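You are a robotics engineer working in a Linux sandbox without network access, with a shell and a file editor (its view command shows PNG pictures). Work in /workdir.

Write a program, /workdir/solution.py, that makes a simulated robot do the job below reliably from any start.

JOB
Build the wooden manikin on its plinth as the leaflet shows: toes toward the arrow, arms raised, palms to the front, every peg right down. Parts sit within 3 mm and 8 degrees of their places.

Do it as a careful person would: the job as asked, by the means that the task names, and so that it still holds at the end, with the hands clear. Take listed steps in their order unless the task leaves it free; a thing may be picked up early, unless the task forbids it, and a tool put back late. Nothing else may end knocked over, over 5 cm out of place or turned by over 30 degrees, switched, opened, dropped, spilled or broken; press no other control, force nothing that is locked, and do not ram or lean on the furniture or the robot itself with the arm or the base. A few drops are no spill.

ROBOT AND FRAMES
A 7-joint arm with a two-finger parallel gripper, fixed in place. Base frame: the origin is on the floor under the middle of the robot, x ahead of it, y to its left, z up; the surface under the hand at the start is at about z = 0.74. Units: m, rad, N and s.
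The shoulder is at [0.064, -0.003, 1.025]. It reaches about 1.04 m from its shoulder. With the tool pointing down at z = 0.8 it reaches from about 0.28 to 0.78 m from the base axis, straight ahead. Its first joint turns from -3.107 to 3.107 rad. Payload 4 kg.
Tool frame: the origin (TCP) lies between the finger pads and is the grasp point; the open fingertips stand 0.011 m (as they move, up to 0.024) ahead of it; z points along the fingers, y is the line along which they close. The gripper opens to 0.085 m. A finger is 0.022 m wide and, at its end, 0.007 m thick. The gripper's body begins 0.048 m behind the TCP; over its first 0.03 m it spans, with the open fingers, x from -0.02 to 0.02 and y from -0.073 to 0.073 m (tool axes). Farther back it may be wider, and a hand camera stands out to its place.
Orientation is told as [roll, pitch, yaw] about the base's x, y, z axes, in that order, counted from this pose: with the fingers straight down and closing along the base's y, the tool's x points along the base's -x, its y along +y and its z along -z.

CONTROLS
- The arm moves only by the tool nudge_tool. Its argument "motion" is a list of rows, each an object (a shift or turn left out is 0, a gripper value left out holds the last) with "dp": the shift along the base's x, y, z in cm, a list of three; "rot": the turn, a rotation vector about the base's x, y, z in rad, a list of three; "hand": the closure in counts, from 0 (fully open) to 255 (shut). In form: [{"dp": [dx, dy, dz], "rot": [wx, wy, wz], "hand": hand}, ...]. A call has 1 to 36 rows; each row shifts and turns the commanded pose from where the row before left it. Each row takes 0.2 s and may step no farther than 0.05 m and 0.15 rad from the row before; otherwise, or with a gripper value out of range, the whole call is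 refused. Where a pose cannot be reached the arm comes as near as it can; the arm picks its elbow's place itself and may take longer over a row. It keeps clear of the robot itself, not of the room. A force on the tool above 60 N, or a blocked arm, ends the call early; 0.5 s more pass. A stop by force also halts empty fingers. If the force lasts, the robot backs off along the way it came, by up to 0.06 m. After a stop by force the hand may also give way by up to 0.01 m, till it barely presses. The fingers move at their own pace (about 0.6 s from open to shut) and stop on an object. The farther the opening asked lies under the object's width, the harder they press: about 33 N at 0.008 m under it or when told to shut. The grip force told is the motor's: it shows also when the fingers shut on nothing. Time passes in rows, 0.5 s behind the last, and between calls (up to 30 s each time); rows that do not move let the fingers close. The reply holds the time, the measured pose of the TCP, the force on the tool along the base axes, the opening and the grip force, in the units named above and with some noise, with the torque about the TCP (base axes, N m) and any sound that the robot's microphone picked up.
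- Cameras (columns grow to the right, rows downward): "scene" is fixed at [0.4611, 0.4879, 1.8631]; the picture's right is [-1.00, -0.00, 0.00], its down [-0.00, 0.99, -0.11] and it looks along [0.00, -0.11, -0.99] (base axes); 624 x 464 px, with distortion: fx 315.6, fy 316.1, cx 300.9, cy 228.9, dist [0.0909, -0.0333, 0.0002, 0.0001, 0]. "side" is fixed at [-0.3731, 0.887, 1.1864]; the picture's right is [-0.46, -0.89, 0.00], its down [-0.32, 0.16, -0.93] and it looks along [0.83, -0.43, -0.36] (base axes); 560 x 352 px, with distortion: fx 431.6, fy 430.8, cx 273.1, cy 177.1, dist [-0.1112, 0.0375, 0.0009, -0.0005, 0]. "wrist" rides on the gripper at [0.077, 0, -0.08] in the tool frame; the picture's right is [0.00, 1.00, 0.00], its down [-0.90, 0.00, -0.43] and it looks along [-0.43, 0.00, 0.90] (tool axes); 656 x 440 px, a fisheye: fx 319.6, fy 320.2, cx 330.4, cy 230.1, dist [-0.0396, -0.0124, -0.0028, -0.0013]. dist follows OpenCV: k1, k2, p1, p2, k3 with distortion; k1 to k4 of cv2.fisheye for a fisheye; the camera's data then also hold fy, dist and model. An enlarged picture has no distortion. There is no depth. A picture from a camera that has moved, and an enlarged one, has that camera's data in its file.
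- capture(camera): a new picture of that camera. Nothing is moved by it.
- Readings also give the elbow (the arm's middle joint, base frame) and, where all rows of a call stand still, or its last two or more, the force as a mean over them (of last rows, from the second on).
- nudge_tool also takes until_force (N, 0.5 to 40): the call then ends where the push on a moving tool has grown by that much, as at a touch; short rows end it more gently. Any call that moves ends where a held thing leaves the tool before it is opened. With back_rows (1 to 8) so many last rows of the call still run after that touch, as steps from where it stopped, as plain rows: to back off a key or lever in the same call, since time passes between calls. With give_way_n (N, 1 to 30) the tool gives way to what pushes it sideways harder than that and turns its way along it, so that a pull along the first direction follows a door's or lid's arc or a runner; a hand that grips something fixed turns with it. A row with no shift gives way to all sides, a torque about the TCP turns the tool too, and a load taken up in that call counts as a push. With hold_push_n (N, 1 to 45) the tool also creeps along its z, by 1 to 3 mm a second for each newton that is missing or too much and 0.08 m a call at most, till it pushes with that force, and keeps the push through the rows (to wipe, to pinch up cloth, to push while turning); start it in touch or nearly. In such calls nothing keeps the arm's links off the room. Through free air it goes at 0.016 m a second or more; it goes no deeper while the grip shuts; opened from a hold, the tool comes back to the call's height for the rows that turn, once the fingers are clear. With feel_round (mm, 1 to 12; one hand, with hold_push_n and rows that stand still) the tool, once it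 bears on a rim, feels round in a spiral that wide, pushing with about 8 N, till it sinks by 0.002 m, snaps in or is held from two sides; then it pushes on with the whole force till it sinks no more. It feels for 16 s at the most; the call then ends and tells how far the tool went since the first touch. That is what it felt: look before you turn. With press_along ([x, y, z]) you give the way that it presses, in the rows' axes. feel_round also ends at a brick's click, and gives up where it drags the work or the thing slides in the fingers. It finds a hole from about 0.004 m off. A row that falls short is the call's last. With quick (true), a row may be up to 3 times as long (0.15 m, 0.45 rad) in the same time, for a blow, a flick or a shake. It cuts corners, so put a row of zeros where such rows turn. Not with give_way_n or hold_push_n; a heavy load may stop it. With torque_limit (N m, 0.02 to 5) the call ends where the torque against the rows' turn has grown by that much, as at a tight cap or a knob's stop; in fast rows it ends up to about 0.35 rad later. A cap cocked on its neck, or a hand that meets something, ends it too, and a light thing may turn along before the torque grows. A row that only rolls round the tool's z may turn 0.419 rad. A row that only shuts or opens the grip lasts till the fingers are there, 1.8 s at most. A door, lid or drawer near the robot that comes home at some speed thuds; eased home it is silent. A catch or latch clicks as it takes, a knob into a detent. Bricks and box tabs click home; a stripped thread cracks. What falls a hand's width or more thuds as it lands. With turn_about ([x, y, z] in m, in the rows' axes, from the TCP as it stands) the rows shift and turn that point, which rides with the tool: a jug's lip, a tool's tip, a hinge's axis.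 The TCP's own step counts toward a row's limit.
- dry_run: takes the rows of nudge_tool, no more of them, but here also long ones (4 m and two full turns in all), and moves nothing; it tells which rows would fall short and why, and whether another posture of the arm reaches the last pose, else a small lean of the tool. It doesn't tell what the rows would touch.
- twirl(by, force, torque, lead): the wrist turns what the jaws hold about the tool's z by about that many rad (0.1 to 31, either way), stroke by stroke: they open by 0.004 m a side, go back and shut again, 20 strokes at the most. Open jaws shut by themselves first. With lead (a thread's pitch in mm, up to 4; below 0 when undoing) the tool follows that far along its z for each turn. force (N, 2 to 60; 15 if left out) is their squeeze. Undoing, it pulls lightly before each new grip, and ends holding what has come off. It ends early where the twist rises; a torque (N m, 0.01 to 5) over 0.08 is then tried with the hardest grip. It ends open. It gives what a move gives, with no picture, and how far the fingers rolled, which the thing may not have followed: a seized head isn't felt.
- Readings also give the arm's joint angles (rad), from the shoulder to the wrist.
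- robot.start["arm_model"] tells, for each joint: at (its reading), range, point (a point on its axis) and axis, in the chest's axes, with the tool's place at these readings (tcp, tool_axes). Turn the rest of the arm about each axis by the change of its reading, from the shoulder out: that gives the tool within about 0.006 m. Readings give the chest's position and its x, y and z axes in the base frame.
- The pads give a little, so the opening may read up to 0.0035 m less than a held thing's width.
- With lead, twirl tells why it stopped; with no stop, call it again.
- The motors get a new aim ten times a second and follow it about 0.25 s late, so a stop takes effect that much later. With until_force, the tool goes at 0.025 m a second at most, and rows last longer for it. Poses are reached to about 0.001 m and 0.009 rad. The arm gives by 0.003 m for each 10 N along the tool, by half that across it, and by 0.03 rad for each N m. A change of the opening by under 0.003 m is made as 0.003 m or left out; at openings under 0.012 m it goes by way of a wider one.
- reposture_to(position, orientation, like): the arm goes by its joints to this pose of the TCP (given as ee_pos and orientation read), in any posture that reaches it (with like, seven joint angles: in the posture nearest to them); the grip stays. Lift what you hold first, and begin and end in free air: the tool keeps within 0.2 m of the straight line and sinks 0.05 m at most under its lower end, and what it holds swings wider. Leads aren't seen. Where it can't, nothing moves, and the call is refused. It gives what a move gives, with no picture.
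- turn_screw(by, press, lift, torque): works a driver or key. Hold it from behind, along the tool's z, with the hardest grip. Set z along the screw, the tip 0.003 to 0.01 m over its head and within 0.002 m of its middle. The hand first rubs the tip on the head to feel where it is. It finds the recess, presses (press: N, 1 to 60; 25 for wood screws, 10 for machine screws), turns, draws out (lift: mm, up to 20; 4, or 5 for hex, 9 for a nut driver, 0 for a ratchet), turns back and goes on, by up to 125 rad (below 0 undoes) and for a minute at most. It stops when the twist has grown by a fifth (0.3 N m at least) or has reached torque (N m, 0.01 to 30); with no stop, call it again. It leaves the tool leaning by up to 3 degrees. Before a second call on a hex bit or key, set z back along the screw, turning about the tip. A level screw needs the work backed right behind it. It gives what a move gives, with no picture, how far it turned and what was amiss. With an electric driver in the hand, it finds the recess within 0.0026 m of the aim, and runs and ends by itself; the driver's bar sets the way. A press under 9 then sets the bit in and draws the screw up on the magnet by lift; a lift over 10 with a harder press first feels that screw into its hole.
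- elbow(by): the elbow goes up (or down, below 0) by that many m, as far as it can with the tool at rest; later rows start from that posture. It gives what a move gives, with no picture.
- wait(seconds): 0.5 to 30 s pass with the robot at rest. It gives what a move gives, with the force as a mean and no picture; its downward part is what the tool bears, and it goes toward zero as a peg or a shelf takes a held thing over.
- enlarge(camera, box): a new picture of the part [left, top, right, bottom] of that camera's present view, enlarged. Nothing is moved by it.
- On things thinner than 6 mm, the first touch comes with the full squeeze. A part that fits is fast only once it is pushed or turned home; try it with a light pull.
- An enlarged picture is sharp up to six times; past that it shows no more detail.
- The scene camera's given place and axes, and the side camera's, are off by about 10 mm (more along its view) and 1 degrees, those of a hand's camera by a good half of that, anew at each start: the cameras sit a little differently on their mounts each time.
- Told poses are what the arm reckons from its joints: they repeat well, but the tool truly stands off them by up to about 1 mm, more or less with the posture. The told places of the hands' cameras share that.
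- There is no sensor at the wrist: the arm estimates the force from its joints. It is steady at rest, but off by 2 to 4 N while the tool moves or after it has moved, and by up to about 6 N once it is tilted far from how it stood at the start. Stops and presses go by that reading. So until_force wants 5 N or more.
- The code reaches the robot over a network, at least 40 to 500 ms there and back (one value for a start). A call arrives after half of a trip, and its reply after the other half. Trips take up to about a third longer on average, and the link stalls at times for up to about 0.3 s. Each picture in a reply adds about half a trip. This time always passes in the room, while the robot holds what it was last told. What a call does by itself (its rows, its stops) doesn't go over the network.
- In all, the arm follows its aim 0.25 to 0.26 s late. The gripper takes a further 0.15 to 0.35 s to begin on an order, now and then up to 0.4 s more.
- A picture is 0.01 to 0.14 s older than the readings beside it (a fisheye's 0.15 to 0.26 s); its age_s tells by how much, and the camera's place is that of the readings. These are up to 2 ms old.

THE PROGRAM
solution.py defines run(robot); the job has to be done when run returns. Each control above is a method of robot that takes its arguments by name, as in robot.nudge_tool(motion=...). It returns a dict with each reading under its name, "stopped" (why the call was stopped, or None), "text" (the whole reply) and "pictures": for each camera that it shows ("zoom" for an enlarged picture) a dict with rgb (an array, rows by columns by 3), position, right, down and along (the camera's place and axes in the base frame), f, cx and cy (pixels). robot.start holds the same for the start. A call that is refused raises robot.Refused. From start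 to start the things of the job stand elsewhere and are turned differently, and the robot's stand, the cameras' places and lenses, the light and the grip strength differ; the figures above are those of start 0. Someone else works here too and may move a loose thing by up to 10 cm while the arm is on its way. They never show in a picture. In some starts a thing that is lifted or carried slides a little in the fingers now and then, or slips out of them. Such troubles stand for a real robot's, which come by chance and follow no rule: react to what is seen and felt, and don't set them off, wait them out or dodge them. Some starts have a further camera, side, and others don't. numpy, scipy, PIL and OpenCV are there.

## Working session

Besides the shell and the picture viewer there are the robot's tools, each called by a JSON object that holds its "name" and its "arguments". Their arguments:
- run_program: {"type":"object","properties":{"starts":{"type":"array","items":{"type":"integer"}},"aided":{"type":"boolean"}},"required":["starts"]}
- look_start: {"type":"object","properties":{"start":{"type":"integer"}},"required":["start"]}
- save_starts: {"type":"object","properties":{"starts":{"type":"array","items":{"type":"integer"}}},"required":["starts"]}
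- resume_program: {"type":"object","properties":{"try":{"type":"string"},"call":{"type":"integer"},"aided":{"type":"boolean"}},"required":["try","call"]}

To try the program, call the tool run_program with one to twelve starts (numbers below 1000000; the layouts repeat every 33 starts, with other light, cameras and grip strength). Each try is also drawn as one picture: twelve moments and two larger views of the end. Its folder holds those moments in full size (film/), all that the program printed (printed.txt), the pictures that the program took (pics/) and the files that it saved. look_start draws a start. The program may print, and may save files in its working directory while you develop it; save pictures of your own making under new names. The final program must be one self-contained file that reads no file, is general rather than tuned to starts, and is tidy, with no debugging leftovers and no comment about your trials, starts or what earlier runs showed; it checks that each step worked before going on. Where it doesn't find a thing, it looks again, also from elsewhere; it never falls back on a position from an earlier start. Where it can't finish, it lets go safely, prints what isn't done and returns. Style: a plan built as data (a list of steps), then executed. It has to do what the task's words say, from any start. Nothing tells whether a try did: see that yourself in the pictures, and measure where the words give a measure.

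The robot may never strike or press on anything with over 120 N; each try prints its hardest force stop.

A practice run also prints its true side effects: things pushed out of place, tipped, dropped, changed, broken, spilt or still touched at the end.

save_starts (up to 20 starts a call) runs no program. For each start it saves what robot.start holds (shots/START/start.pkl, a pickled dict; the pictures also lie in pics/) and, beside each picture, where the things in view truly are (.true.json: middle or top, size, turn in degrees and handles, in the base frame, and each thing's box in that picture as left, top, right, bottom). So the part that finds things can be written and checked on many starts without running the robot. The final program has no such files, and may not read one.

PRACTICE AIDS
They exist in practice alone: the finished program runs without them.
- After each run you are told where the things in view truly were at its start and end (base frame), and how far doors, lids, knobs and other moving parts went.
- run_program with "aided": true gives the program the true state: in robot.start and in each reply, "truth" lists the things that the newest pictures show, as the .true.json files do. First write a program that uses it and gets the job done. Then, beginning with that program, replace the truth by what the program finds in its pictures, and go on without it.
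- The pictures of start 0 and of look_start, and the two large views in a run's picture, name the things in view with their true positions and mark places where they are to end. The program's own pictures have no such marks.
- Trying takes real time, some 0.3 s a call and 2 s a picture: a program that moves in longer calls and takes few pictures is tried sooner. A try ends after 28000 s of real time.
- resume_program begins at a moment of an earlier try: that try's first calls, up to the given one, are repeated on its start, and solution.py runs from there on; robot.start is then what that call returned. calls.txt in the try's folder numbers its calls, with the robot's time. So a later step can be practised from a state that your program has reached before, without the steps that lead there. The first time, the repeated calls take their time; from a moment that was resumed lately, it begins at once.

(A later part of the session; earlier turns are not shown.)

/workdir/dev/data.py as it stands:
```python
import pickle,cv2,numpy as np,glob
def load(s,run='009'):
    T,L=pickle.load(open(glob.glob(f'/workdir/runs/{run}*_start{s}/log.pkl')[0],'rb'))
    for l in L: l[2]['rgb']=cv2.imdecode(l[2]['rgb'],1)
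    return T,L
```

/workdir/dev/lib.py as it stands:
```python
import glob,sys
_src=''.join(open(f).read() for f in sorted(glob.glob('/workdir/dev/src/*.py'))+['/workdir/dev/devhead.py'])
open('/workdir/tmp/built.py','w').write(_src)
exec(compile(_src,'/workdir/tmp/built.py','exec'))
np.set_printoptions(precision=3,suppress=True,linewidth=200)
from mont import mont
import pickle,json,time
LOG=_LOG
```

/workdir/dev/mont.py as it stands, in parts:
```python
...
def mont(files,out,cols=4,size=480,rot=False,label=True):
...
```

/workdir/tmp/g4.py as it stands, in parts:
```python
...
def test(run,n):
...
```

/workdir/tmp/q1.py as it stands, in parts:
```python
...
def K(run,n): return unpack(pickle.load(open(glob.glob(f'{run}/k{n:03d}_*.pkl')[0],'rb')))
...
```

View /workdir/tmp/a.png

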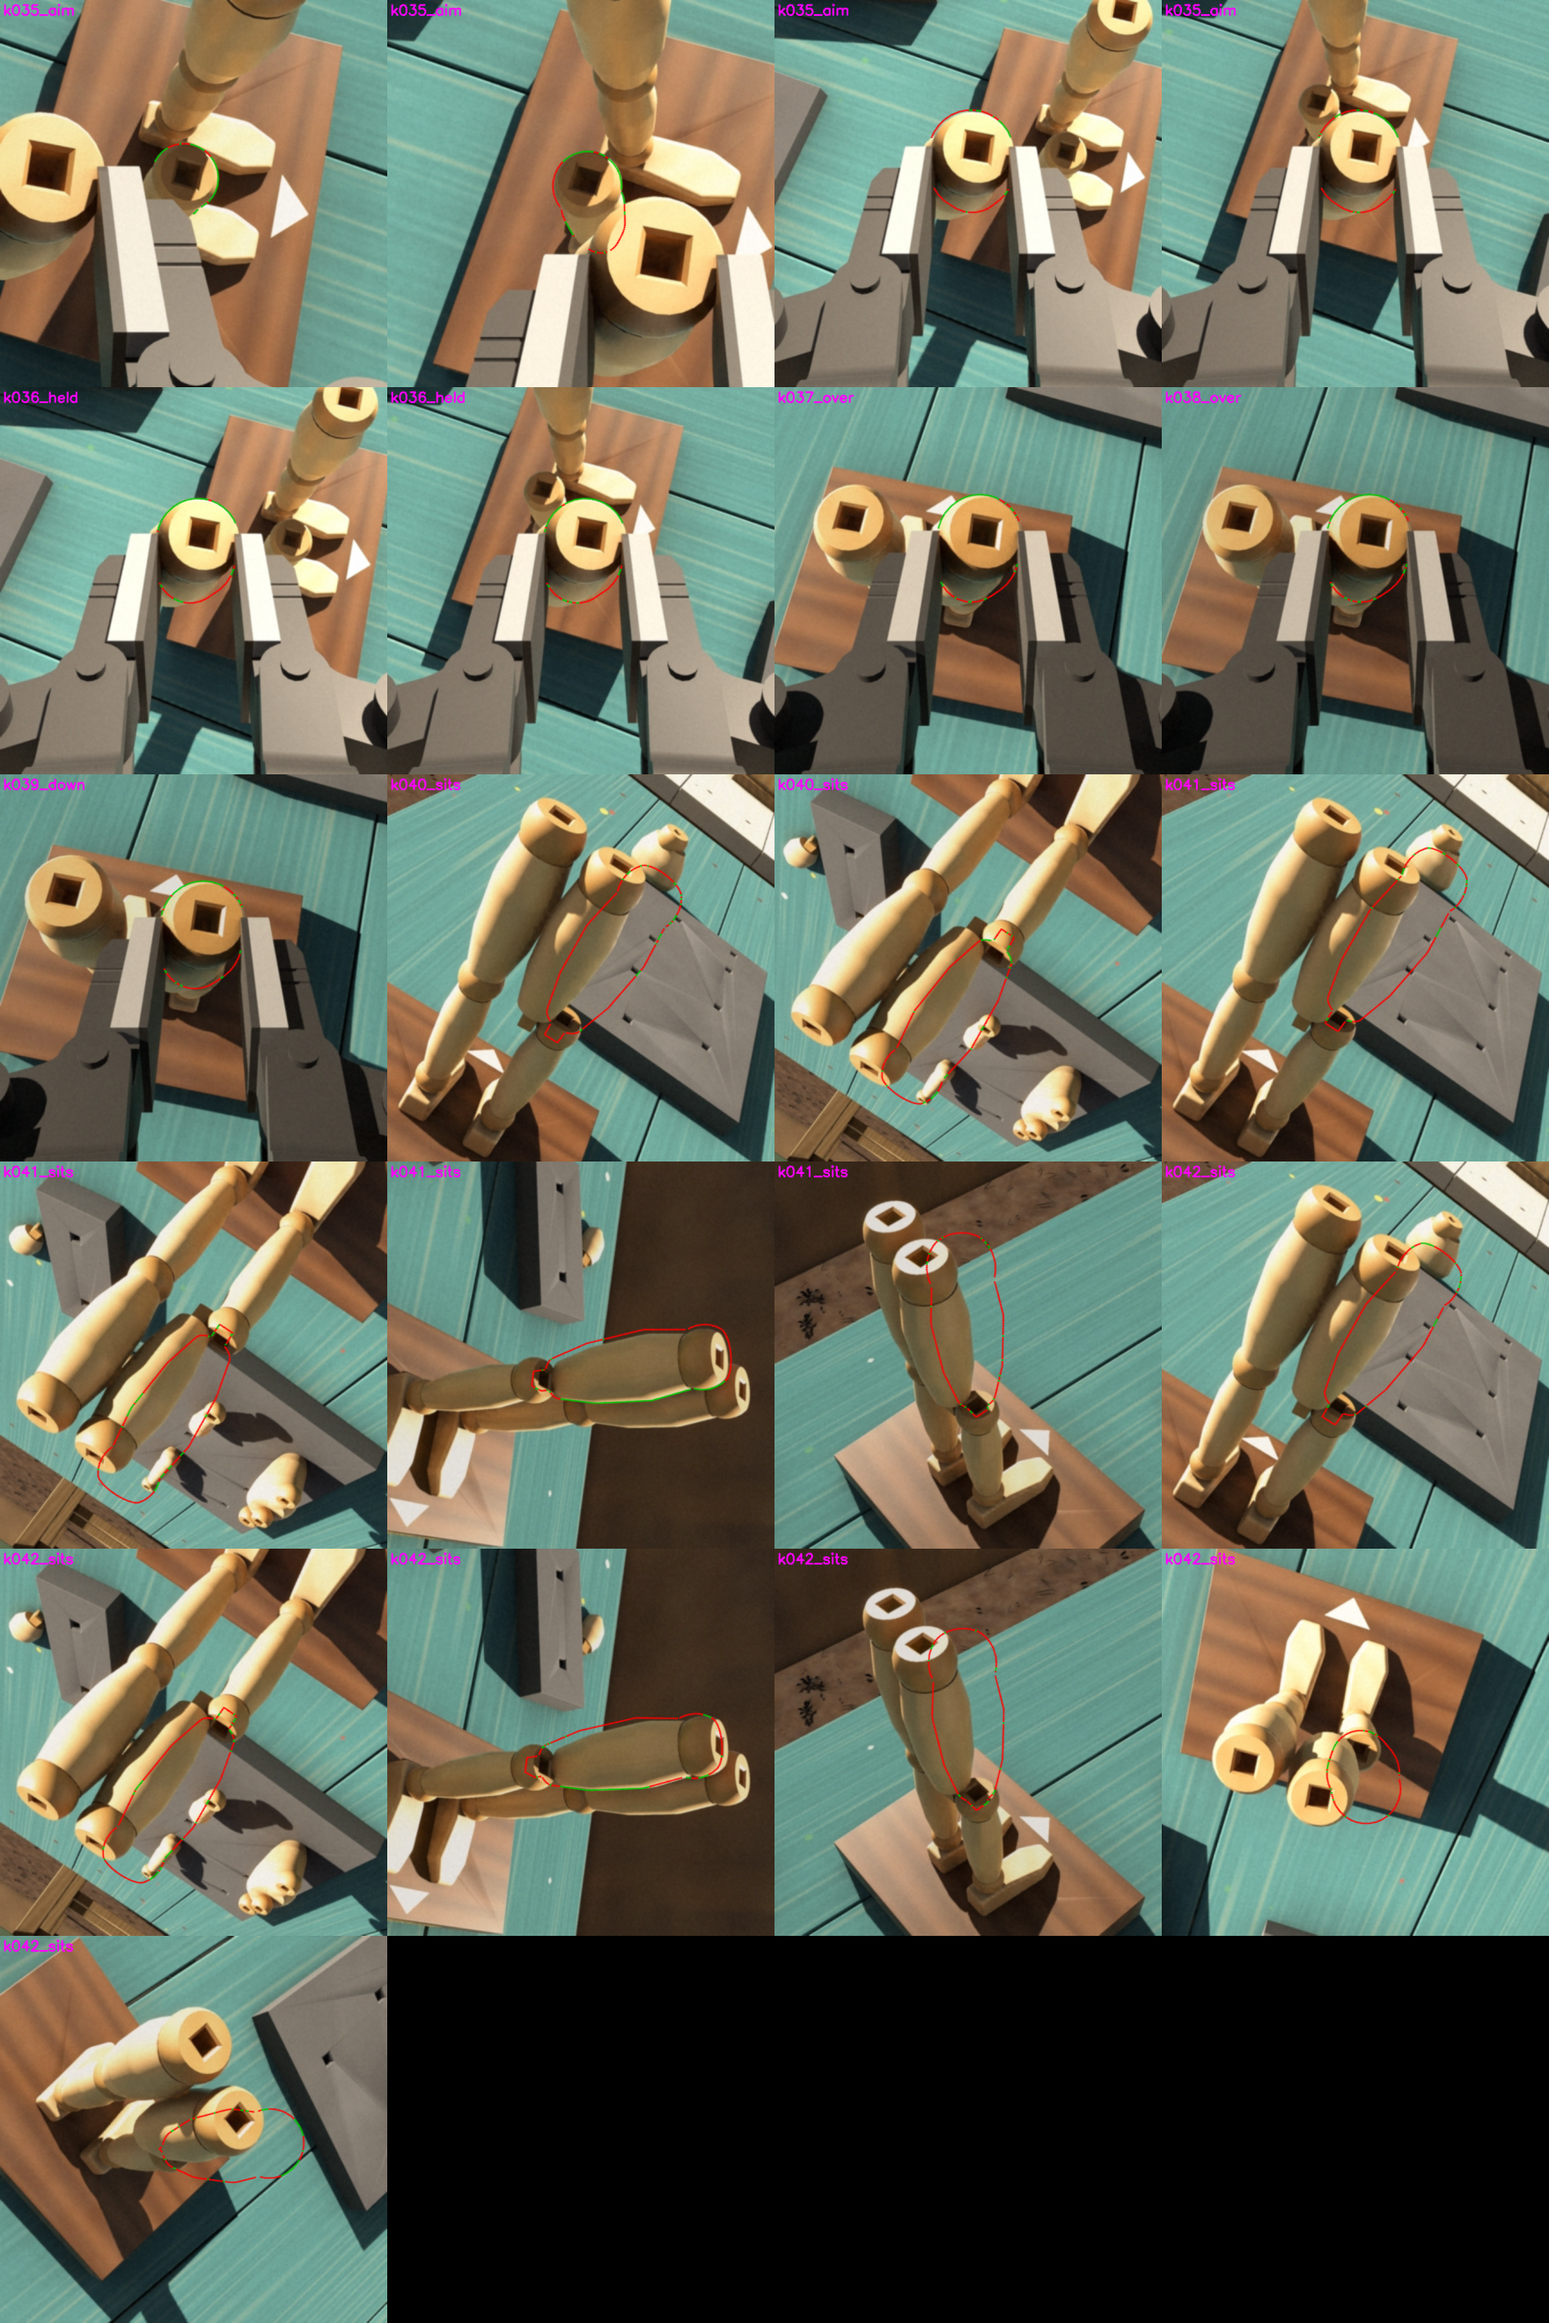

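```bash
cd /workdir; cat dev/src/40_plan.py; cat tmp/g4.py; cat tmp/q1.py
```

```text
# ---------------------------------------------------------------- choosing grips

STANDOFF, LIFT = 0.05, 0.045      # how far the empty hand goes straight along its fingers, and a part straight up
OPEN_BY = 6.5 * MM                # how much wider than a part the fingers open


def backed_off(tools, distance=STANDOFF):
    return tools @ flat_pose(0, 0, -distance)


def raised(tools, height=LIFT):
    return flat_pose(0, 0, height) @ tools


def hanging(point):
    """The tool pointing down at a point, with its camera on the side away from the robot."""
    return pose(turn(Z * (heading(point) + np.pi)) @ DOWN, point)


def pointing(point, tilts):
    """Poses of the tool, from all sides and at some tilts, that have its shut fingertips at a point."""
    return backed_off(np.array([pose(turn(Z * side) @ turn(Y * tilt) @ turn(Z * roll) @ DOWN, point) for tilt, side, roll
                                in itertools.product(tilts, *[np.arange(8) * np.pi / 4] * 2)]), fingertip(0.0))


@lru_cache(maxsize=None)
def grip_table(kind):
    """All grips on a kind of part: the tool's poses in the part's frame, the widths and the costs."""
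    poses, widths, costs = [], [], []
    for point, line, cost in kind.grips:
        along = np.arange(-0.07, 0.07, 0.0001)
        inside = along[np.min([beyond(planes, point + np.outer(along, line)) for planes in kind.faces], 0) < 0]
        middle, width = point + line * (inside[0] + inside[-1]) / 2, inside[-1] - inside[0]
        down = unit(np.cross(line, np.cross(line, Z if abs(line[2]) < 0.9 else Y)))
        for y, angle in itertools.product((line, -line), np.arange(24) * np.pi / 12):
            z = turn(line * angle) @ down
            R = np.c_[np.cross(y, z), y, z]
            for bite, aside in (*itertools.product((4, 7, 12), (-6.5, 0, 6.5)), (3, -8), (3, 8)):
                poses.append(pose(R, middle - R @ (aside * MM, 0, fingertip(width) - bite * MM)))
                widths.append(width)
                costs.append(cost + {3: 0.9, 4: 0.45, 7: 0.12, 12: 0}[bite] + 0.3 * (aside != 0))
    return np.array(poses), np.array(widths), np.array(costs)


@lru_cache(maxsize=None)
def grip_fits(kind, k):
    """Whether the fingers meet the part where the grip means them to, and nowhere else."""
    poses, widths, _ = grip_table(kind)
    return Shape(widths[k] + 1.6 * MM).gap(apply(inverse(poses[k]), kind.skin)) > 0


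class Site:
    """A pose of a part, with what each grip costs there: for taking the part, or for leaving it."""

    def __init__(self, room, kind, T, cloud, final=False, leeway=0.0):
        self.room, self.kind, self.pose, self.cloud, self.final = room, kind, T, cloud, final
        self.leeway = leeway                            # how much closer to things the fingers may come than in a plan
        self.risk = 3.0 if T[2, 2] > 0.99 else 2.0      # the cost of putting the part down here; on its peg it may topple
        self.surcharges = {}

    @cached_property
    def costs(self):
        grips, widths, _ = grip_table(self.kind)
        return self.rough_costs(self.pose @ grips, widths, self.leeway)

    def rough_costs(self, tools, widths, leeway):
        """Costs from reach, tilt and the table alone; inf where a grip is out of the question."""
        tilt = np.arccos(np.clip(-tools[:, 2, 2], -1, 1))
        costs = np.where(tilt < 78 * DEG + 150 * leeway, 0.5 * (tilt / (60 * DEG)) ** 2, np.inf)
        floor = min(self.room.table, apply(self.pose, self.kind.corners)[:, 2].min())
        for width in np.unique(widths.round(3)):
            those = np.flatnonzero((widths.round(3) == width) & np.isfinite(costs))
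            height = np.minimum(Shape(width).lowest(tools[those]), Shape(min(width + OPEN_BY, FULL_OPENING)).lowest(tools[those]))
            costs[those] += self.nearness(height - floor + leeway + 0.6 * MM)
        those = np.flatnonzero(np.isfinite(costs))
        if len(those):
            margin = np.min([self.room.linkage.solve(T)[1] for T in (tools[those], backed_off(tools[those]), raised(tools[those]))], 0)
            costs[those] += np.where(margin > 0.02 - 30 * leeway, 1.5 * np.maximum(0.3 - margin, 0), np.inf)
        if self.final:
            sight = unit(tools[:, :3] @ (0.077, 0, -0.08, 1) - self.pose[:3, 3])
            slant = np.arccos(sight[:, 2]) / DEG
            costs += np.maximum(slant - 35, 0) / 30 + np.maximum(14 - slant, 0) / 60
            if not self.kind.sockets:   # only its peg shows how it lies in the fingers
                costs += np.maximum(33 - slant, 0) / 12
        return costs

    @staticmethod
    def nearness(gap):
        return np.where(gap > 1.2 * MM, 0.7 * np.clip(1 - gap / (5 * MM), 0, 1), np.inf)

    def surcharge(self, tool, width, leeway):
        """What the nearness of other things adds to a grip's cost."""
        shut, wide = Shape(width), Shape(min(width + OPEN_BY, FULL_OPENING))
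        gap = np.inf
        for T, shape in ((tool, wide), (raised(tool, 0.02), shut), (raised(tool), shut),
                         (backed_off(tool, 0.022), wide), (backed_off(tool), wide)):
            gap = min(gap, shape.gap(apply(inverse(T), self.cloud)) + leeway, self.room.forearm_gap(T, self.cloud))
            if gap < 1.2 * MM:
                break
        return float(self.nearness(gap))

    def extra(self, k):
        if k not in self.surcharges:
            grips, widths, _ = grip_table(self.kind)
            self.surcharges[k] = self.surcharge(self.pose @ grips[k], widths[k], self.leeway) if grip_fits(self.kind, k) else np.inf
        return self.surcharges[k]

    def cost_as_held(self, held, width):
        """What it costs to leave a part here as it lies in the fingers; this may come closer to things than a plan."""
        tool = self.pose @ inverse(held.pose)
        cost = self.rough_costs(tool[None], np.array([width]), 1 * MM)[0]
        return cost + self.surcharge(tool, width, 1 * MM) if cost < np.inf else cost


@dataclass
class Move:
    cost: float
    grip: np.ndarray      # the tool's pose in the part's frame
    width: float
    target: Site


class Planner:
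    def __init__(self, room):
        self.room = room

    def goal_sites(self, kind, goal, without=None):
        cloud = self.room.cloud(apply(goal, kind.middle), without)
        return [Site(self.room, kind, goal @ T, cloud, True) for T in kind.turns]

    def best_move(self, source, targets, onward, limit=np.inf):
        """The cheapest way to carry a part from a site to one of some others, each with a cost to go on from it."""
        grips, widths, own = grip_table(source.kind)
        usable = np.flatnonzero(own + source.costs < limit)
        costs = np.array([target.costs[usable] + more for target, more in zip(targets, onward)]) + (own + source.costs)[usable]
        best, open_ways = None, np.argwhere(costs < limit)
        for j, i in open_ways[np.argsort(costs[costs < limit])]:
            cost, k = costs[j, i], usable[i]
            if cost >= limit:
                break
            if cost + source.extra(k) < limit and cost + source.extra(k) + targets[j].extra(k) < limit:
                best = Move(cost + source.extra(k) + targets[j].extra(k), grips[k], widths[k], targets[j])
                limit = best.cost - 0.05
        return best

    def free_places(self, near, without=None, count=2):
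        """Places on the table with room around them, in easy reach."""
        grid = plane_grid((0.3, 0), 0.7, 0.015, TABLE).reshape(-1, 3)
        radius = np.linalg.norm(grid[:, :2], axis=1)
        grid = grid[(radius > 0.36) & (radius < 0.74) & (grid[:, 0] > 0.15) & (self.room.inside(grid) > 0.07)]
        room_around = cKDTree(self.room.cloud(without=without)[:, :2]).query(grid[:, :2])[0]
        merit = (np.minimum(room_around, 0.1) - 0.05 * np.linalg.norm(grid - near, axis=1)
                 - 0.15 * np.abs(np.linalg.norm(grid[:, :2], axis=1) - 0.55)
                 - 0.4 * np.maximum(0.22 - np.linalg.norm(grid - self.room.plinth.middle, axis=1), 0)
                 - (room_around < 0.05))
        places = []
        for _ in range(count):
            places.append(grid[merit.argmax()])
            merit -= np.linalg.norm(grid - places[-1], axis=1) < 0.15
        return places

    def sites(self, kind, ups, place, without=None):
        """The poses of a part on the table at a place, with each of some directions of its own pointing up."""
        cloud = self.room.cloud(place, without)
        return [Site(self.room, kind, raised(kind.resting(up, yaw, *place[:2]), self.room.table - TABLE), cloud)
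                for up in ups for yaw in np.arange(8) * np.pi / 4]

    def next_move(self, part, goal):
        """The next thing to do with a loose part: into its place if that goes well, else to a better rest."""
        kind, up = part.kind, part.pose[2, :3]
        source = Site(self.room, kind, part.pose, self.room.cloud(part.middle, part), leeway=0.5 * MM)
        goals = self.goal_sites(kind, goal, part)
        best = self.best_move(source, goals, np.zeros(len(goals)))
        if best and best.cost < 3.2 or not self.best_move(source, [source], [0]):
            return best
        steady = kind.steady[np.argmax(kind.steady @ up)]
        up = up if steady @ up > np.cos(8 * DEG) else steady
        ups = [up, *(rest for rest in kind.rests if rest @ up < np.cos(8 * DEG))]
        places = self.free_places(part.middle, part)
        for place in places:
            rests = self.sites(kind, ups, place, part)
            targets, onward = goals, np.zeros(len(goals))
            for _ in range(4):
                moves = [self.best_move(rest, targets, onward) for rest in rests]
                targets = goals + rests
                onward = np.r_[np.zeros(len(goals)),
                               [move.cost + rest.risk if move else np.inf for rest, move in zip(rests, moves)]]
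                best = self.best_move(source, targets, onward, best.cost if best else np.inf) or best
                if best:
                    return best
        return self.tumble(source, self.sites(kind, thinned(unit(self.room.chance.normal(size=(99, 3))), 0.8), places[0], part))

    def tumble(self, source, sites):
        """A last resort: the part is turned as nearly upright as a grip allows, and then left to settle as it may."""
        return self.best_move(source, sites, [15 - 4 * site.pose[2, 2] for site in sites])

    def rest_for(self, held, width, near):
        """Where and how to put down a part as it lies in the fingers."""
        places = self.free_places(near)
        rests = [rest for place in places for rest in self.sites(held.kind, held.kind.rests, place)]
        costs = [rest.cost_as_held(held, width) + rest.risk for rest in rests]
        if min(costs) < np.inf:
            return rests[np.argmin(costs)]
        tool = hanging(places[0])
        tool = raised(tool, self.room.table - Shape(min(width + OPEN_BY, FULL_OPENING), held).lowest(tool))
        return Site(self.room, held.kind, tool @ held.pose, rests[0].cloud)

    def pressing_pose(self, part):
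        """The pose in which the shut fingertips rest on a built part, right above its peg."""
        top = part.kind.corners[np.hypot(*part.kind.corners[:, :2].T) < 0.01, 2].max()
        cloud, shape = self.room.cloud(part.middle, part), Shape(0.0)
        tools = pointing(apply(part.pose, Z * top), (0, 0.25))
        merits = [min(self.room.gap(raised(tool, -4 * MM), shape, cloud), 0.015, margin / 20) - 0.1 * tool[2, 2]
                  for tool, margin in zip(tools, self.room.linkage.solve(tools)[1])]
        return tools[np.argmax(merits)]

    def shifts_out(self, part, cloud):
        """The ways along which a part can be shoved without meeting anything; those that end in the open come first."""
        own, found = apply(part.pose, part.kind.sparse_skin), []
        around = cKDTree(cloud[cloud[:, 2] > own[:, 2].min() + 3 * MM])
        for angle, length in itertools.product(np.arange(16) * np.pi / 8, (0.025, 0.055)):
            shift = turn(Z * angle) @ X * length
            gaps, end = around.query(own + np.linspace(0, shift, 9)[:, None])[0].min(1), part.middle + shift
            if gaps.min() > min(gaps[0] - 0.5 * MM, 5 * MM) and self.room.inside(end) > min(self.room.inside(part.middle), 0.08):
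                found.append((min(gaps[-1], 0.03) + 0.4 * min(np.linalg.norm(end - self.room.plinth.middle), 0.2)
                              - 0.6 * abs(np.linalg.norm(end[:2]) - 0.55) + self.room.chance.uniform(0, 0.008), shift))
        return [shift for _, shift in sorted(found, key=lambda f: -f[0])]

    def stroke(self, part):
        """Where the shut fingertips begin and end a stroke that shoves a part out of a tight place, and its shift."""
        room, shape, own = self.room, Shape(0.0), part.skin
        cloud = room.cloud(part.middle, part)
        tools = pointing(part.middle, (0.1, 0.4, 0.7, 0.95, 1.15))
        tools[:, 2, 3] += max(own[:, 2].min(), room.table) + 2.5 * MM - shape.lowest(tools)
        both = np.vstack([cloud, own])
        for shift in self.shifts_out(part, cloud):
            way = unit(shift)
            behind = ((part.middle - own) @ way).max()
            for play in (0.015, 0.028):
                starts, ends = (pose(p=offset - way * behind) @ tools for offset in (-way * play, shift - way * 0.01))
                margins = np.min([room.linkage.solve(T)[1] for T in (starts, ends, backed_off(starts), backed_off(ends))], 0)
                for start, end in zip(starts[margins > 0.03], ends[margins > 0.03]):
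                    if (all(room.gap(backed_off(start, back), shape, both) > 1.5 * MM for back in (0, 0.02, STANDOFF))
                            and all(room.gap(T, shape, cloud) > 1.5 * MM
                                    for T in (backed_off(end), *line_between(start, end, 0.012)[::-1]))):
                        return start, end, shift
        raise Trouble(f'the fingers cannot get at the {part.kind.name}')
from q1 import *
import lib,os
class A: pass
def test(run,n):
    d=K(run,n); room=room_of(run); room.loose=[]
    if len(d)==3: views,before=d[1],d[2]
    else: views,before=[d[2]],d[3]
    for v in views: room.mark_wood(v)
    arm=A(); arm.tool=views[-1].tool; arm.load=before; arm.opening=views[-1].opening
    h=Hand.__new__(Hand); h.arm=arm; h.room=room
    t=time.time(); r=h.seek(views)
    print(run[-12:],n,before.kind.name,[round(m,2) for m,_ in r],np.round(difference(r[2][1].pose,before.pose)[0]@before.pose[:3,:3]/DEG,1),np.round((r[2][1].middle-before.middle)*1e3,1),'%.1fs'%(time.time()-t))
    return draw(views[-1],[r[2][1]]),r[2][1],views[-1].tool
if __name__=='__main__':
    ims=[]
    for f in sorted(glob.glob('/workdir/runs/018_start24/k*_held.pkl')+glob.glob('/workdir/runs/024*/k*_held.pkl')):
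        d=unpack(pickle.load(open(f,'rb')))
        if d[0].kind.ways==2: ims.append(test(os.path.dirname(f),int(f.split('/k')[-1][:3]))[0])
    mont(ims,'/workdir/tmp/a.png',6,300)
import sys; sys.path.insert(0,'/workdir/dev')
from dv import *
import time
def room_of(run):
    d=unpack(pickle.load(open(glob.glob(run+'/k*_room.pkl')[0],'rb')))
    s=int(run.split('start')[-1])%33
    room=Room(Linkage(pickle.load(open(f'/workdir/shots/{s}/start.pkl','rb'))))
    for k in ('table','edges','leaflet','trays','plinth','loose'): setattr(room,k,d[k])
    room.unknown_height=0
    return room
def K(run,n): return unpack(pickle.load(open(glob.glob(f'{run}/k{n:03d}_*.pkl')[0],'rb')))
if __name__=='__main__':
    run='/workdir/runs/018_start30'; room=room_of(run)
    room.loose=[p for p in room.loose if p.kind is not FOOT]
    views=K(run,7)[2]
    for v in views: room.mark_wood(v)
    for vs in (views[:3],views[3:]):
        t=time.time(); part,share=identify(np.array((.753,.004,.764)),vs,room,[FOOT],False); print(part and part.middle,share,time.time()-t)
    corners,wide=K(run,30)
    room.built={'a':K(run,17)[1]}
    for v in wide: room.mark_wood(v)
    sv=Survey(room,corners,wide); pts,sh=sv.wood()
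    found=heaps(pts,sh,room.parts(),[])
    print([(np.round(s[:2]*1e3),int(w),bool(g)) for (s,w),g in zip(found,sv.glare([f[0] for f in found]))])
    ims=[(v.wood*255).astype(np.uint8)[...,None].repeat(3,2) for v in views[:4]]
    for v in wide:
        c=v.pixels(room.plinth.middle)
        if (c>30).all() and (c<v.size-30).all():
            ims+=[cv2.resize(cv2.getRectSubPix(im,(120,120),(float(c[0]),float(c[1]))),(360,360)) for im in (v.raw[...,::-1].copy(),(v.wood*255).astype(np.uint8)[...,None].repeat(3,2))]
    mont(ims,'/workdir/tmp/a.png',6,280)
```

```bash
cd /workdir; cat dev/src/20_vision.py
```

```text
# ---------------------------------------------------------------- pictures

def project(lens, local):
    """Pixels of points that are given in a camera's own axes."""
    xy, z = local[..., :2], local[..., 2:]
    if lens.get('model') == 'fisheye':
        r = np.linalg.norm(xy, axis=-1, keepdims=True) + 1e-9
        angle = np.arctan2(r, z).clip(0, 1.3)
        xy = xy / r * angle * np.polyval([*lens['dist'][::-1], 1], angle ** 2)
    else:
        xy = xy / np.maximum(z, 1e-3)
        if 'dist' in lens:
            r2 = (xy ** 2).sum(-1, keepdims=True).clip(0, 1.5)
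            xy = xy * (1 + r2 * (lens['dist'][0] + r2 * lens['dist'][1]))
    return xy * (lens['f'], lens.get('fy', lens['f'])) + (lens['cx'], lens['cy'])


def told_pose(picture):
    axes = np.c_[picture['right'], picture['down'], picture['along']]
    return pose(Rotation.from_matrix(axes).as_matrix(), picture['position'])


def sample(image, pixels, outside=0):
    """An image's values at an array of pixels."""
    count = pixels.size // 2
    rows = np.resize(pixels.astype(np.float32), (count // 256 + 1, 256, 2))
    values = cv2.remap(image, rows, None, cv2.INTER_LINEAR, borderValue=(outside,) * 3)
    return values.reshape(-1, *image.shape[2:])[:count].reshape(pixels.shape[:-1] + image.shape[2:]).astype(np.float32)


def soft(x):
    return np.clip(0.5 + x, 0, 1)


def warm_map(rgb):
    """1 where a pixel has the warm colour of wood, else 0."""
    red, _, blue = np.moveaxis(rgb.astype(np.float32), -1, 0)
    return soft(((red - blue) / (red + blue + 20) - 0.11) / 0.05)


def wood_map(rgb, on_table=False, on_plinth=False):
    """How much each pixel looks like a wooden part (0 to 1), given the pixels that have the table or the plinth behind.

    Wood is warm in colour, or burnt out, or tinted by the table in the shade; the parts are yellower than the plinth.
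    """
    red, green, blue = np.moveaxis(rgb.astype(np.float32), -1, 0)
    white = max(np.percentile(green[::3, ::3], 99.9), 225)
    burnt = soft((red - 0.94 * white) / 10) * soft((red - green + 7) / 6) * np.clip((green - blue) / 34, 0.55, 1)
    bright = soft((red - 0.8 * white) / 20) * soft((red - green + 10) / 8) * on_table
    tinted = 0.42 * soft(((red + 10) / (blue + 10) - 0.85) / 0.06) * soft((red - 50) / 15) * on_table
    wood = np.maximum.reduce([warm_map(rgb), burnt, bright, tinted])
    if np.any(on_plinth):
        hue = ((green - blue) / np.maximum(red - blue, 25))[on_plinth]
        limit = np.clip(np.percentile(hue, 30) + 0.09, 0.42, 0.48) + 0.12 * soft((red[on_plinth] / white - 0.75) / 0.4)
        wood[on_plinth] *= soft((hue - limit) / 0.05)
    return wood


def table_map(rgb):
    """1 where a pixel has the table's blue-green, else 0."""
    red, green, _ = np.moveaxis(rgb.astype(np.float32), -1, 0)
    return soft(((green - red) / (green + red + 20) - 0.075 + 0.06 * soft((green - 200) / 60)) / 0.02)


class Posture:
    """The arm at one moment. Its errors are the camera's turn and shift on its mount, and five joints' zeros."""

    USUAL_ERRORS = np.repeat((0.012, 0.008, 0.0015), (3, 3, 5))

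    def __init__(self, reply, model):
        self.told = pose(Rotation.from_euler('xyz', reply['orientation']).as_matrix() @ DOWN, reply['ee_pos'])
        self.opening = reply['opening']
        T, motions = pose(p=reply['chest position']), []
        for at, point, axis, angle in zip(model['at'], model['point'], np.array(model['axis']), reply['joint angles']):
            motions.append(np.r_[T[:3, :3] @ axis, np.cross(T[:3, :3] @ axis, self.told[:3, 3] - apply(T, point))])
            R = turn(axis * (angle - at))
            T = T @ pose(R, point - R @ point)
        self.motions = np.transpose(motions[1:6])

    def tool(self, errors):
        return moved(self.told, self.motions @ errors[6:], self.told[:3, 3])

    def camera(self, errors, mount):
        return self.tool(errors) @ pose(turn(errors[:3]), errors[3:6]) @ mount


class View:
    """A picture of the hand camera."""

    def __init__(self, picture, posture, errors):
        self.lens = {key: value for key, value in picture.items() if key != 'rgb'}
        self.rgb = cv2.GaussianBlur(picture['rgb'], (0, 0), 1.0)
        self.raw = picture['rgb']  # dev
        self.wood = wood_map(self.rgb)
        self.size = np.array(self.rgb.shape[1::-1])
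        self.posture, self.opening = posture, posture.opening
        self.hiding = []                # parts that were in the fingers when it was taken
        self.mount = inverse(posture.told) @ told_pose(picture)
        self.correct(errors)

    def correct(self, errors):
        self.errors = errors  # dev
        self.tool, self.pose = self.posture.tool(errors), self.posture.camera(errors, self.mount)
        self.eye = self.pose[:3, 3]

    def carried_to(self, tool):
        """The same picture of a held part, had it been taken at another pose of the tool."""
        view = copy.copy(self)
        view.tool, view.pose = tool, tool @ inverse(self.tool) @ self.pose
        view.eye = view.pose[:3, 3]
        return view

    def local(self, points):
        return (points - self.eye) @ self.pose[:3, :3]

    def pixels(self, points):
        return project(self.lens, self.local(points))

    def rays(self, step):
        """The lines of sight of every so many pixels, as rows by columns."""
        lens = self.lens
        at = np.dstack(np.meshgrid(*[np.arange(step // 2, n, step) for n in self.size]))
        flat = (at - (lens['cx'], lens['cy'])) / lens['f']
        off = np.linalg.norm(flat, axis=2, keepdims=True) + 1e-9
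        slopes = np.tan(np.linspace(0, 1.3, 200))
        shown = (project(lens, np.outer(slopes, X) + Z)[:, 0] - lens['cx']) / lens['f']
        return np.dstack([flat / off * np.interp(off, shown, slopes), np.ones(off.shape)]) @ self.pose[:3, :3].T

    def scale(self, point):
        """Pixels per metre at a point."""
        return self.lens['f'] / max(self.local(point)[2], 0.01)

    def covered(self, pieces, margin=0):
        """The pixels that some convex pieces cover."""
        mask = np.zeros(self.wood.shape, np.uint8)
        for piece in pieces:
            if self.local(piece)[:, 2].max() > 0.01:
                cv2.fillConvexPoly(mask, cv2.convexHull(self.pixels(piece).clip(-9999, 9999).astype(np.int32)), 1)
        return cv2.dilate(mask, np.ones((2 * margin + 1,) * 2, np.uint8)) > 0

    def unknown(self, parts=(), margin=3):
        """The pixels that tell nothing new: those of the fingers and of known parts, and the lens's dark rim."""
        pieces = [apply(self.tool, piece) for piece in gripper(self.opening)[0][:7]]
        mask = self.covered(pieces + [piece for part in parts for piece in part.pieces], margin)
        if 'dist' in self.lens:
            rows, columns = np.indices(mask.shape)
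            mask |= np.hypot(columns - self.lens['cx'], rows - self.lens['cy']) > 0.97 * self.lens['f']
        return mask

    def shows(self, points, others=()):
        """Which points lie in the picture, and neither behind the fingers nor behind other parts."""
        at = self.pixels(points)
        seen = ((at > 3) & (at < self.size - 4)).all(1)
        back = inverse(self.tool)
        for planes in gripper(self.opening)[1][:7]:
            seen &= ~crosses(planes, apply(back, self.eye), apply(back, points))
        for other in (*others, *self.hiding):
            rays = unit(points - self.eye)
            if (np.linalg.norm(np.cross(other.middle - self.eye, rays), axis=1) < other.kind.radius).any():
                back = inverse(other.pose)
                for planes in other.kind.faces:
                    seen &= ~crosses(planes + (0, 0, 0, 0.2 * MM), apply(back, self.eye), apply(back, points))
        return seen


# ---------------------------------------------------------------- fitting outlines

def outline(view, part, spacing):
    """Points on a part's outline (in its own frame), their normals in the picture, and their pieces."""
    hulls = []
    for piece in part.kind.pieces:
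        at = view.pixels(apply(part.pose, piece))
        order = cv2.convexHull(at.astype(np.float32), returnPoints=False).ravel()
        sides = np.roll(at[order], -1, 0) - at[order]
        lengths = np.linalg.norm(sides, axis=1) + 1e-9
        hulls.append((piece[order], at[order], sides, lengths, sides[:, ::-1] * (1, -1) / lengths[:, None]))
    found = []
    for k, (corners, at, sides, lengths, normals) in enumerate(hulls):
        run = np.r_[0, np.cumsum(lengths)]
        stops = np.arange(0.5, min(run[-1] / spacing, 600)) * (run[-1] / 600 if run[-1] > 600 * spacing else spacing)
        stops = stops[stops < run[-1]]
        j = np.searchsorted(run, stops) - 1
        share = ((stops - run[j]) / lengths[j])[:, None]
        here, keep = at[j] + sides[j] * share, np.ones(len(j), bool)
        for m, (_, other, _, _, outward) in enumerate(hulls):
            if m != k:
                keep &= (here @ outward.T - (other * outward).sum(1)).max(1) > 1.5
        points = corners[j] * (1 - share) + np.roll(corners, -1, 0)[j] * share
        found.append(np.c_[points, normals[j], np.full(len(j), k)][keep])
    found = np.vstack(found)
    return found[:, :3], found[:, 3:5], found[:, 5].astype(int)


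def find_edges(view, at, normals, reach, rough):
    """How many pixels along each normal the wood ends, and how clear that edge is (0 to 1)."""
    steps = np.linspace(-1.5, 1.5, 36) * reach
    grid = at[:, None] + normals[:, None] * steps[:, None]
    sums = np.cumsum(sample(view.wood if rough else view.rgb, grid), axis=1)
    fall = (2 * sums[:, 5:-6] - sums[:, :-11] - sums[:, 10:-1]) / 5
    places = (steps[5:-6] + steps[6:-5]) / 2
    if rough:
        strength = fall
    else:
        strength = np.linalg.norm(fall, axis=2)
        warmer = fall[..., 0] - fall[..., 2] > -0.1 * strength
        strength = strength * np.where(warmer, 1, 0.25) / 25
    best = (strength * np.exp(-0.6 * (places / reach) ** 2)).argmax(1)
    j = best.clip(1, len(places) - 2)
    a, b, c = (strength[np.arange(len(at)), j + k] for k in (-1, 0, 1))
    fine = np.clip((a - c) / (2 * (a - 2 * b + c) - 1e-6), -1, 1)
    return places[j] + fine * (steps[1] - steps[0]), np.clip((b - 0.15) * 1.6, 0, 1) * (best == j)


def edge_misses(view, part, reach, others=()):
    """For the visible outline: points, their pieces, the ways in which they can be seen to move,
    how far off the picture's edges lie that way, and how clear these are."""
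    scale = view.scale(part.middle)
    points, normals, pieces = outline(view, part, max(3.0, reach * scale / 3))
    points = apply(part.pose, points)
    seen = view.shows(points, others) & (points[:, 2] > TABLE - 4 * MM)
    points, normals, pieces = points[seen], normals[seen], pieces[seen]
    if not len(points):
        return points, pieces, points, np.zeros(0), np.zeros(0)
    local = view.local(points)
    misses, clear = find_edges(view, view.pixels(points), normals, max(3.0, reach * scale), reach > 2 * MM)
    ways = np.c_[normals, -(normals * local[:, :2]).sum(1) / local[:, 2]] @ view.pose[:3, :3].T
    return points, pieces, ways, misses * local[:, 2] / view.lens['f'], clear


SQUARE = np.array([(1, 1, 0), (-1, 1, 0), (-1, -1, 0), (1, -1, 0)])
SOCKET_WEIGHT = 30        # a socket that is seen clearly counts as so many points of an outline


def crease_votes(view, part, others, creases, turns, shifts, lift=0.0):
    """How well some straight creases of a part meet edges, for shifts in the picture by turns about its axis.

    The creases are (starts, ends); lift is how far above them the view has to be free.
    """
    starts, ends = creases
    share = np.linspace(0.15, 0.85, 7)[:, None, None]
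    points, ahead = (np.concatenate([(starts + (ends - starts) * s).reshape(-1, 3) @ turn(Z * t).T for t in turns])
                     for s in (share, share + 0.05))
    seen = view.shows(apply(part.pose, points + Z * lift), others)
    for planes in part.kind.faces:
        seen &= ~crosses(planes + (0, 0, 0, 0.25 * MM), apply(inverse(part.pose), view.eye), points + Z * lift)
    pixels = max(1.0, 0.22 * MM * view.scale(part.middle))
    at = view.pixels(apply(part.pose, points))
    normals = unit(view.pixels(apply(part.pose, ahead)) - at + 1e-9)[:, ::-1] * (pixels, -pixels)
    one, other = (sample(view.rgb, at + shifts[:, None] * pixels + side * normals) for side in (1, -1))
    contrast = np.linalg.norm(one - other, axis=2) / (np.linalg.norm(one + other, axis=2) + 60)
    votes = (np.sqrt(np.minimum(contrast, 0.25)) - 0.12) * seen
    return votes.reshape(len(shifts), len(turns), -1).sum(2), pixels


def socket_creases(socket):
    rings = [socket + SQUARE * MOUTH, socket + SQUARE * BORE - Z * CHAMFER]
    return np.vstack(rings), np.vstack([np.roll(ring, 1, 0) for ring in rings])


def facing_sockets(view, part):
    eye = apply(inverse(part.pose), view.eye)
    return [socket for socket in part.kind.sockets if unit(eye - socket)[2] > 0.3]


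def socket_misses(view, part, reach, others):
    """Like edge_misses, for the middles of the sockets that face the camera."""
    n = int(np.clip(reach, 0.8 * MM, 2.5 * MM) / (0.15 * MM))
    shifts = np.dstack(np.meshgrid(*[np.arange(-n, n + 1) * 0.7] * 2)).reshape(-1, 2)
    found = []
    for socket in facing_sockets(view, part):
        votes, pixels = crease_votes(view, part, others, socket_creases(socket), [0], shifts, 1.2 * MM)
        votes = votes[:, 0]
        peak = np.maximum(votes - 0.85 * votes.max(), 1e-9) * (np.abs(shifts - shifts[votes.argmax()]).max(1) < 1.5)
        point = apply(part.pose, socket)
        local = view.local(point)
        ways = np.c_[np.eye(2), -local[:2] / local[2]] @ view.pose[:3, :3].T
        misses = np.average(shifts, 0, peak) * pixels / view.scale(point)
        found += [np.r_[point, way, miss, SOCKET_WEIGHT * np.clip(votes.max() / 4 - 1.5, 0, 1)] for way, miss in zip(ways, misses)]
    found = np.reshape(found, (-1, 8))
    return found[:, :3], None, found[:, 3:6], found[:, 6], found[:, 7]


def weights(misses, clear, reach):
    """Robust weights: an edge that lies far off counts for little."""
    spread = max(reach * 0.45, 0.15 * MM)
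    return clear / (1 + (misses / spread) ** 2) ** 2 / spread ** 2 / 4


WIDE = (9, 9, 6, 6, 4, 2.5, 2.5, 1.2, 1.2, 0.6, 0.4)
NEAR = (4, 2.5, 1.5, 1.2, 0.8, 0.5, 0.4, 0.4)
FINE = (1.5, 1, 0.6, 0.4, 0.4)


def slack(turns, shifts, axes=np.eye(3)):
    """The stiffness that lets a fit turn by so many degrees about some axes, and shift by so many mm along them."""
    both = np.kron(np.eye(2), axes)
    return both @ np.diag(np.r_[np.ones(3) * turns * DEG, np.ones(3) * shifts * MM] ** -2.0) @ both.T


def fit(part, views, others=(), reaches=NEAR, stiffness=slack(12, 20), pivot=None, sockets=False):
    """The part where its outline, and its sockets if asked, best meet the edges in some pictures.

    The search narrows through reaches (mm). The stiffness holds it at a pivot of its own, else at its middle.
    """
    start, part = part, Part(part.kind, part.pose)
    pivot = part.kind.middle if pivot is None else pivot
    for reach in np.array(reaches) * MM:
        centre = apply(part.pose, pivot)
        away = np.r_[difference(part.pose, start.pose)[0], centre - apply(start.pose, pivot)]
        H, g = stiffness + np.diag(np.repeat((0.08, reach), 3) ** -2.0), -stiffness @ away
        for view, measure in itertools.product(views, [edge_misses] + [socket_misses] * int(sockets and reach < 3 * MM)):
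            points, _, ways, misses, clear = measure(view, part, reach, others)
            J = np.c_[np.cross(points - centre, ways), ways]
            w = weights(misses, clear, reach)
            H, g = H + J.T @ (J * w[:, None]), g + J.T @ (w * misses)
        part.pose = moved(part.pose, np.linalg.solve(H, g), centre)
    return part


def support(part, views, others=(), piece=None):
    """The share of a part's visible outline, or of one piece's, that lies on an edge."""
    hits = total = 0.0
    for view in views:
        _, pieces, _, misses, clear = edge_misses(view, part, 1.0 * MM, others)
        use = slice(None) if piece is None else pieces == piece
        near = max(0.3 * MM, 1.3 / view.scale(part.middle))
        hits += (np.minimum(2 * clear, 1) * np.exp(-0.5 * (misses / near) ** 2))[use].sum()
        total += len(misses[use])
    return hits / (total + 5)


def lenient_support(part, views, others=()):
    """The support when each picture may be a little out of line with the others."""
    return np.mean([support(fit(part, [view], others, NEAR[1:4] + FINE * 2, slack(6, 3)), [view], others) for view in views])


def socket_support(part, views, others=()):
    """How well a part's sockets lie on sockets in some pictures (0 to 1)."""
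    found = np.hstack([socket_misses(view, part, 1 * MM, others)[3:] for view in views])
    return np.sum(found[1] / SOCKET_WEIGHT * np.exp(-0.5 * (found[0] / (0.35 * MM)) ** 2)) / max(found.shape[1], 1)


def square_scores(part, view, others, turns):
    """For some turns of a round part about its axis, how well its square socket and peg meet edges."""
    root = SQUARE * 3 * MM
    tip = root - Z * 10.1 * MM
    groups = [((np.vstack([tip, tip]), np.vstack([np.roll(tip, 1, 0), root])), 0.0)]
    groups += [(socket_creases(socket), 1.2 * MM) for socket in facing_sockets(view, part)]
    shifts = np.array(list(itertools.product((-0.8, 0, 0.8), repeat=2)))
    return sum(crease_votes(view, part, others, creases, turns, shifts, lift)[0].max(0) for creases, lift in groups)


def squared(part, views, others=(), doubt=np.inf):
    """A round part turned about its axis as its square socket and peg show, and how clearly they do.

    doubt is how far off its present turn may be.
    """
    if part.kind.ways < 4:
        return part, np.inf
    turns = np.arange(-45, 45, 1.5) * DEG
    scores = sum(square_scores(part, view, others, turns) for view in views)
    scores = ndimage.gaussian_filter1d(scores, 1.3, mode='wrap') - 0.5 * np.minimum((turns / doubt) ** 2, 4)
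    k = scores.argmax()
    a, b, c = scores[[k - 1, k, (k + 1) % len(turns)]]
    best = turns[k] + 0.75 * DEG * (a - c) / (a - 2 * b + c - 1e-9)
    lead = b - scores[np.abs(wrapped(turns - best, np.pi / 2)) > 0.2].max()
    return Part(part.kind, part.pose @ flat_pose(0, 0, 0, best)), lead


def calibrate(sightings, errors, reaches):
    """Fits the arm's errors together with the poses of (part, views) pairs; gives the errors."""
    size = 6 * len(sightings)
    for reach in np.array(reaches) * MM:
        H = np.diag(np.r_[np.tile(np.repeat((0.1, 0.02), 3), len(sightings)), Posture.USUAL_ERRORS] ** -2.0)
        g = np.r_[np.zeros(size), -errors / Posture.USUAL_ERRORS ** 2]
        for k, (part, views) in enumerate(sightings):
            own = np.r_[6 * k:6 * k + 6, size:len(g)]
            for view in views:
                view.correct(errors)
                points, _, ways, misses, clear = edge_misses(view, part, reach)
                tool = -np.c_[np.cross(points - view.tool[:3, 3], ways), ways]
                J = np.c_[np.cross(points - part.middle, ways), ways,
                          tool @ np.kron(np.eye(2), view.tool[:3, :3]), tool @ view.posture.motions]
                w = weights(misses, clear, reach) * 100 / max(len(points), 100)
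                H[np.ix_(own, own)] += J.T @ (J * w[:, None])
                g[own] += J.T @ (w * misses)
        steps = np.linalg.solve(H, g)
        for (part, _), step in zip(sightings, steps[:size].reshape(-1, 6)):
            part.pose = moved(part.pose, step, part.middle)
        errors = errors + steps[size:]
    for _, views in sightings:
        for view in views:
            view.correct(errors)
    return errors
```

```bash
cd /workdir/tmp; cat > h1.py <<'E'
from g4 import *
run='/workdir/runs/026_start195'
ims=[]
for n in (36,37,39):
    d=K(run,n); v=d[1][-1] if len(d)==3 else d[2]
    im,p,tool=test(run,n)
    g=(255*(v.raw[...,::-1]/255.)**0.5).astype(np.uint8)
    ims+=[g,im]
mont(ims,'/workdir/tmp/a.png',2,640)
E
python3 h1.py; sed -n 1,60p ../dev/dv.py
```

```text
026_start195 36 thigh [np.float64(0.3), np.float64(0.41), np.float64(0.5)] [-5.   9.6 -1.7] [ 6.3  2.7 -5.3] 3.6s
026_start195 37 thigh [np.float64(0.55), np.float64(0.59), np.float64(0.66)] [-2.4 13.1 -2.3] [ 0.9 -8.4 -4.9] 1.8s
026_start195 39 thigh [np.float64(0.55), np.float64(0.63), np.float64(0.63)] [ 0.5 -0.9  0.1] [-0.4  0.6 -0.2] 0.3s
from lib import *
from data import load
KN={'foot':FOOT,'shin':SHIN,'thigh':THIGH,'hips':HIPS,'chest':CHEST,'head':HEAD,'upper arm':UPPER_ARM,'forearm':FOREARM,'hand':HAND}
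def kind_of(t): return KN.get(t['name'].replace('manikin ',''),PLINTH)
def views_of(s):
    T,L=load(s)
    st=pickle.load(open(f'/workdir/shots/{s}/start.pkl','rb'))
    tool=pose(Rotation.from_euler('xyz',st['orientation']).as_matrix()@DOWN,st['ee_pos'])
    mount=inverse(tool)@told_pose(st['pictures']['wrist'])
    return T,[(tag,P,View(p,told_pose(p)@inverse(mount),.085,np.eye(4))) for tag,P,p in L]
def draw(view,parts,others=(),crop=None,reach=1*MM):
    im=view.rgb[...,::-1].astype(np.uint8).copy()
    for part in parts:
        pts,_,_,m,c=edge_misses(view,part,reach,others)
        for q,mm,cc in zip(view.pixels(pts),m,c):
            cv2.circle(im,tuple(np.round(q*8).astype(int)),8,(0,200,0) if cc>.3 and abs(mm)<.4*MM else (0,0,255),-1,cv2.LINE_AA,3)
    if crop:
        u=view.pixels(parts[0].skin); c=(u.min(0)+u.max(0))/2; h=(u.max(0)-u.min(0)).max()/2+crop
        im=cv2.getRectSubPix(im,(int(2*h),int(2*h)),(float(c[0]),float(c[1])))
    return im
def truth_parts(t):
    k=kind_of(t); y=t['yaw']*DEG; tl=t['tilt']*DEG; Rs=[]
    for j in range(4 if t['tilt']>1 else 1):
        Rs.append(turn(Z*y)@turn(turn(Z*j*np.pi/2)@X*tl))
    if t['tilt']>60: Rs+=[turn(Z*(y+j*np.pi/2))@turn(X*tl) for j in range(1,4)]
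    return [Part(k,pose(R,np.array(t['centre'])-R@k.middle)) for R in Rs]
```

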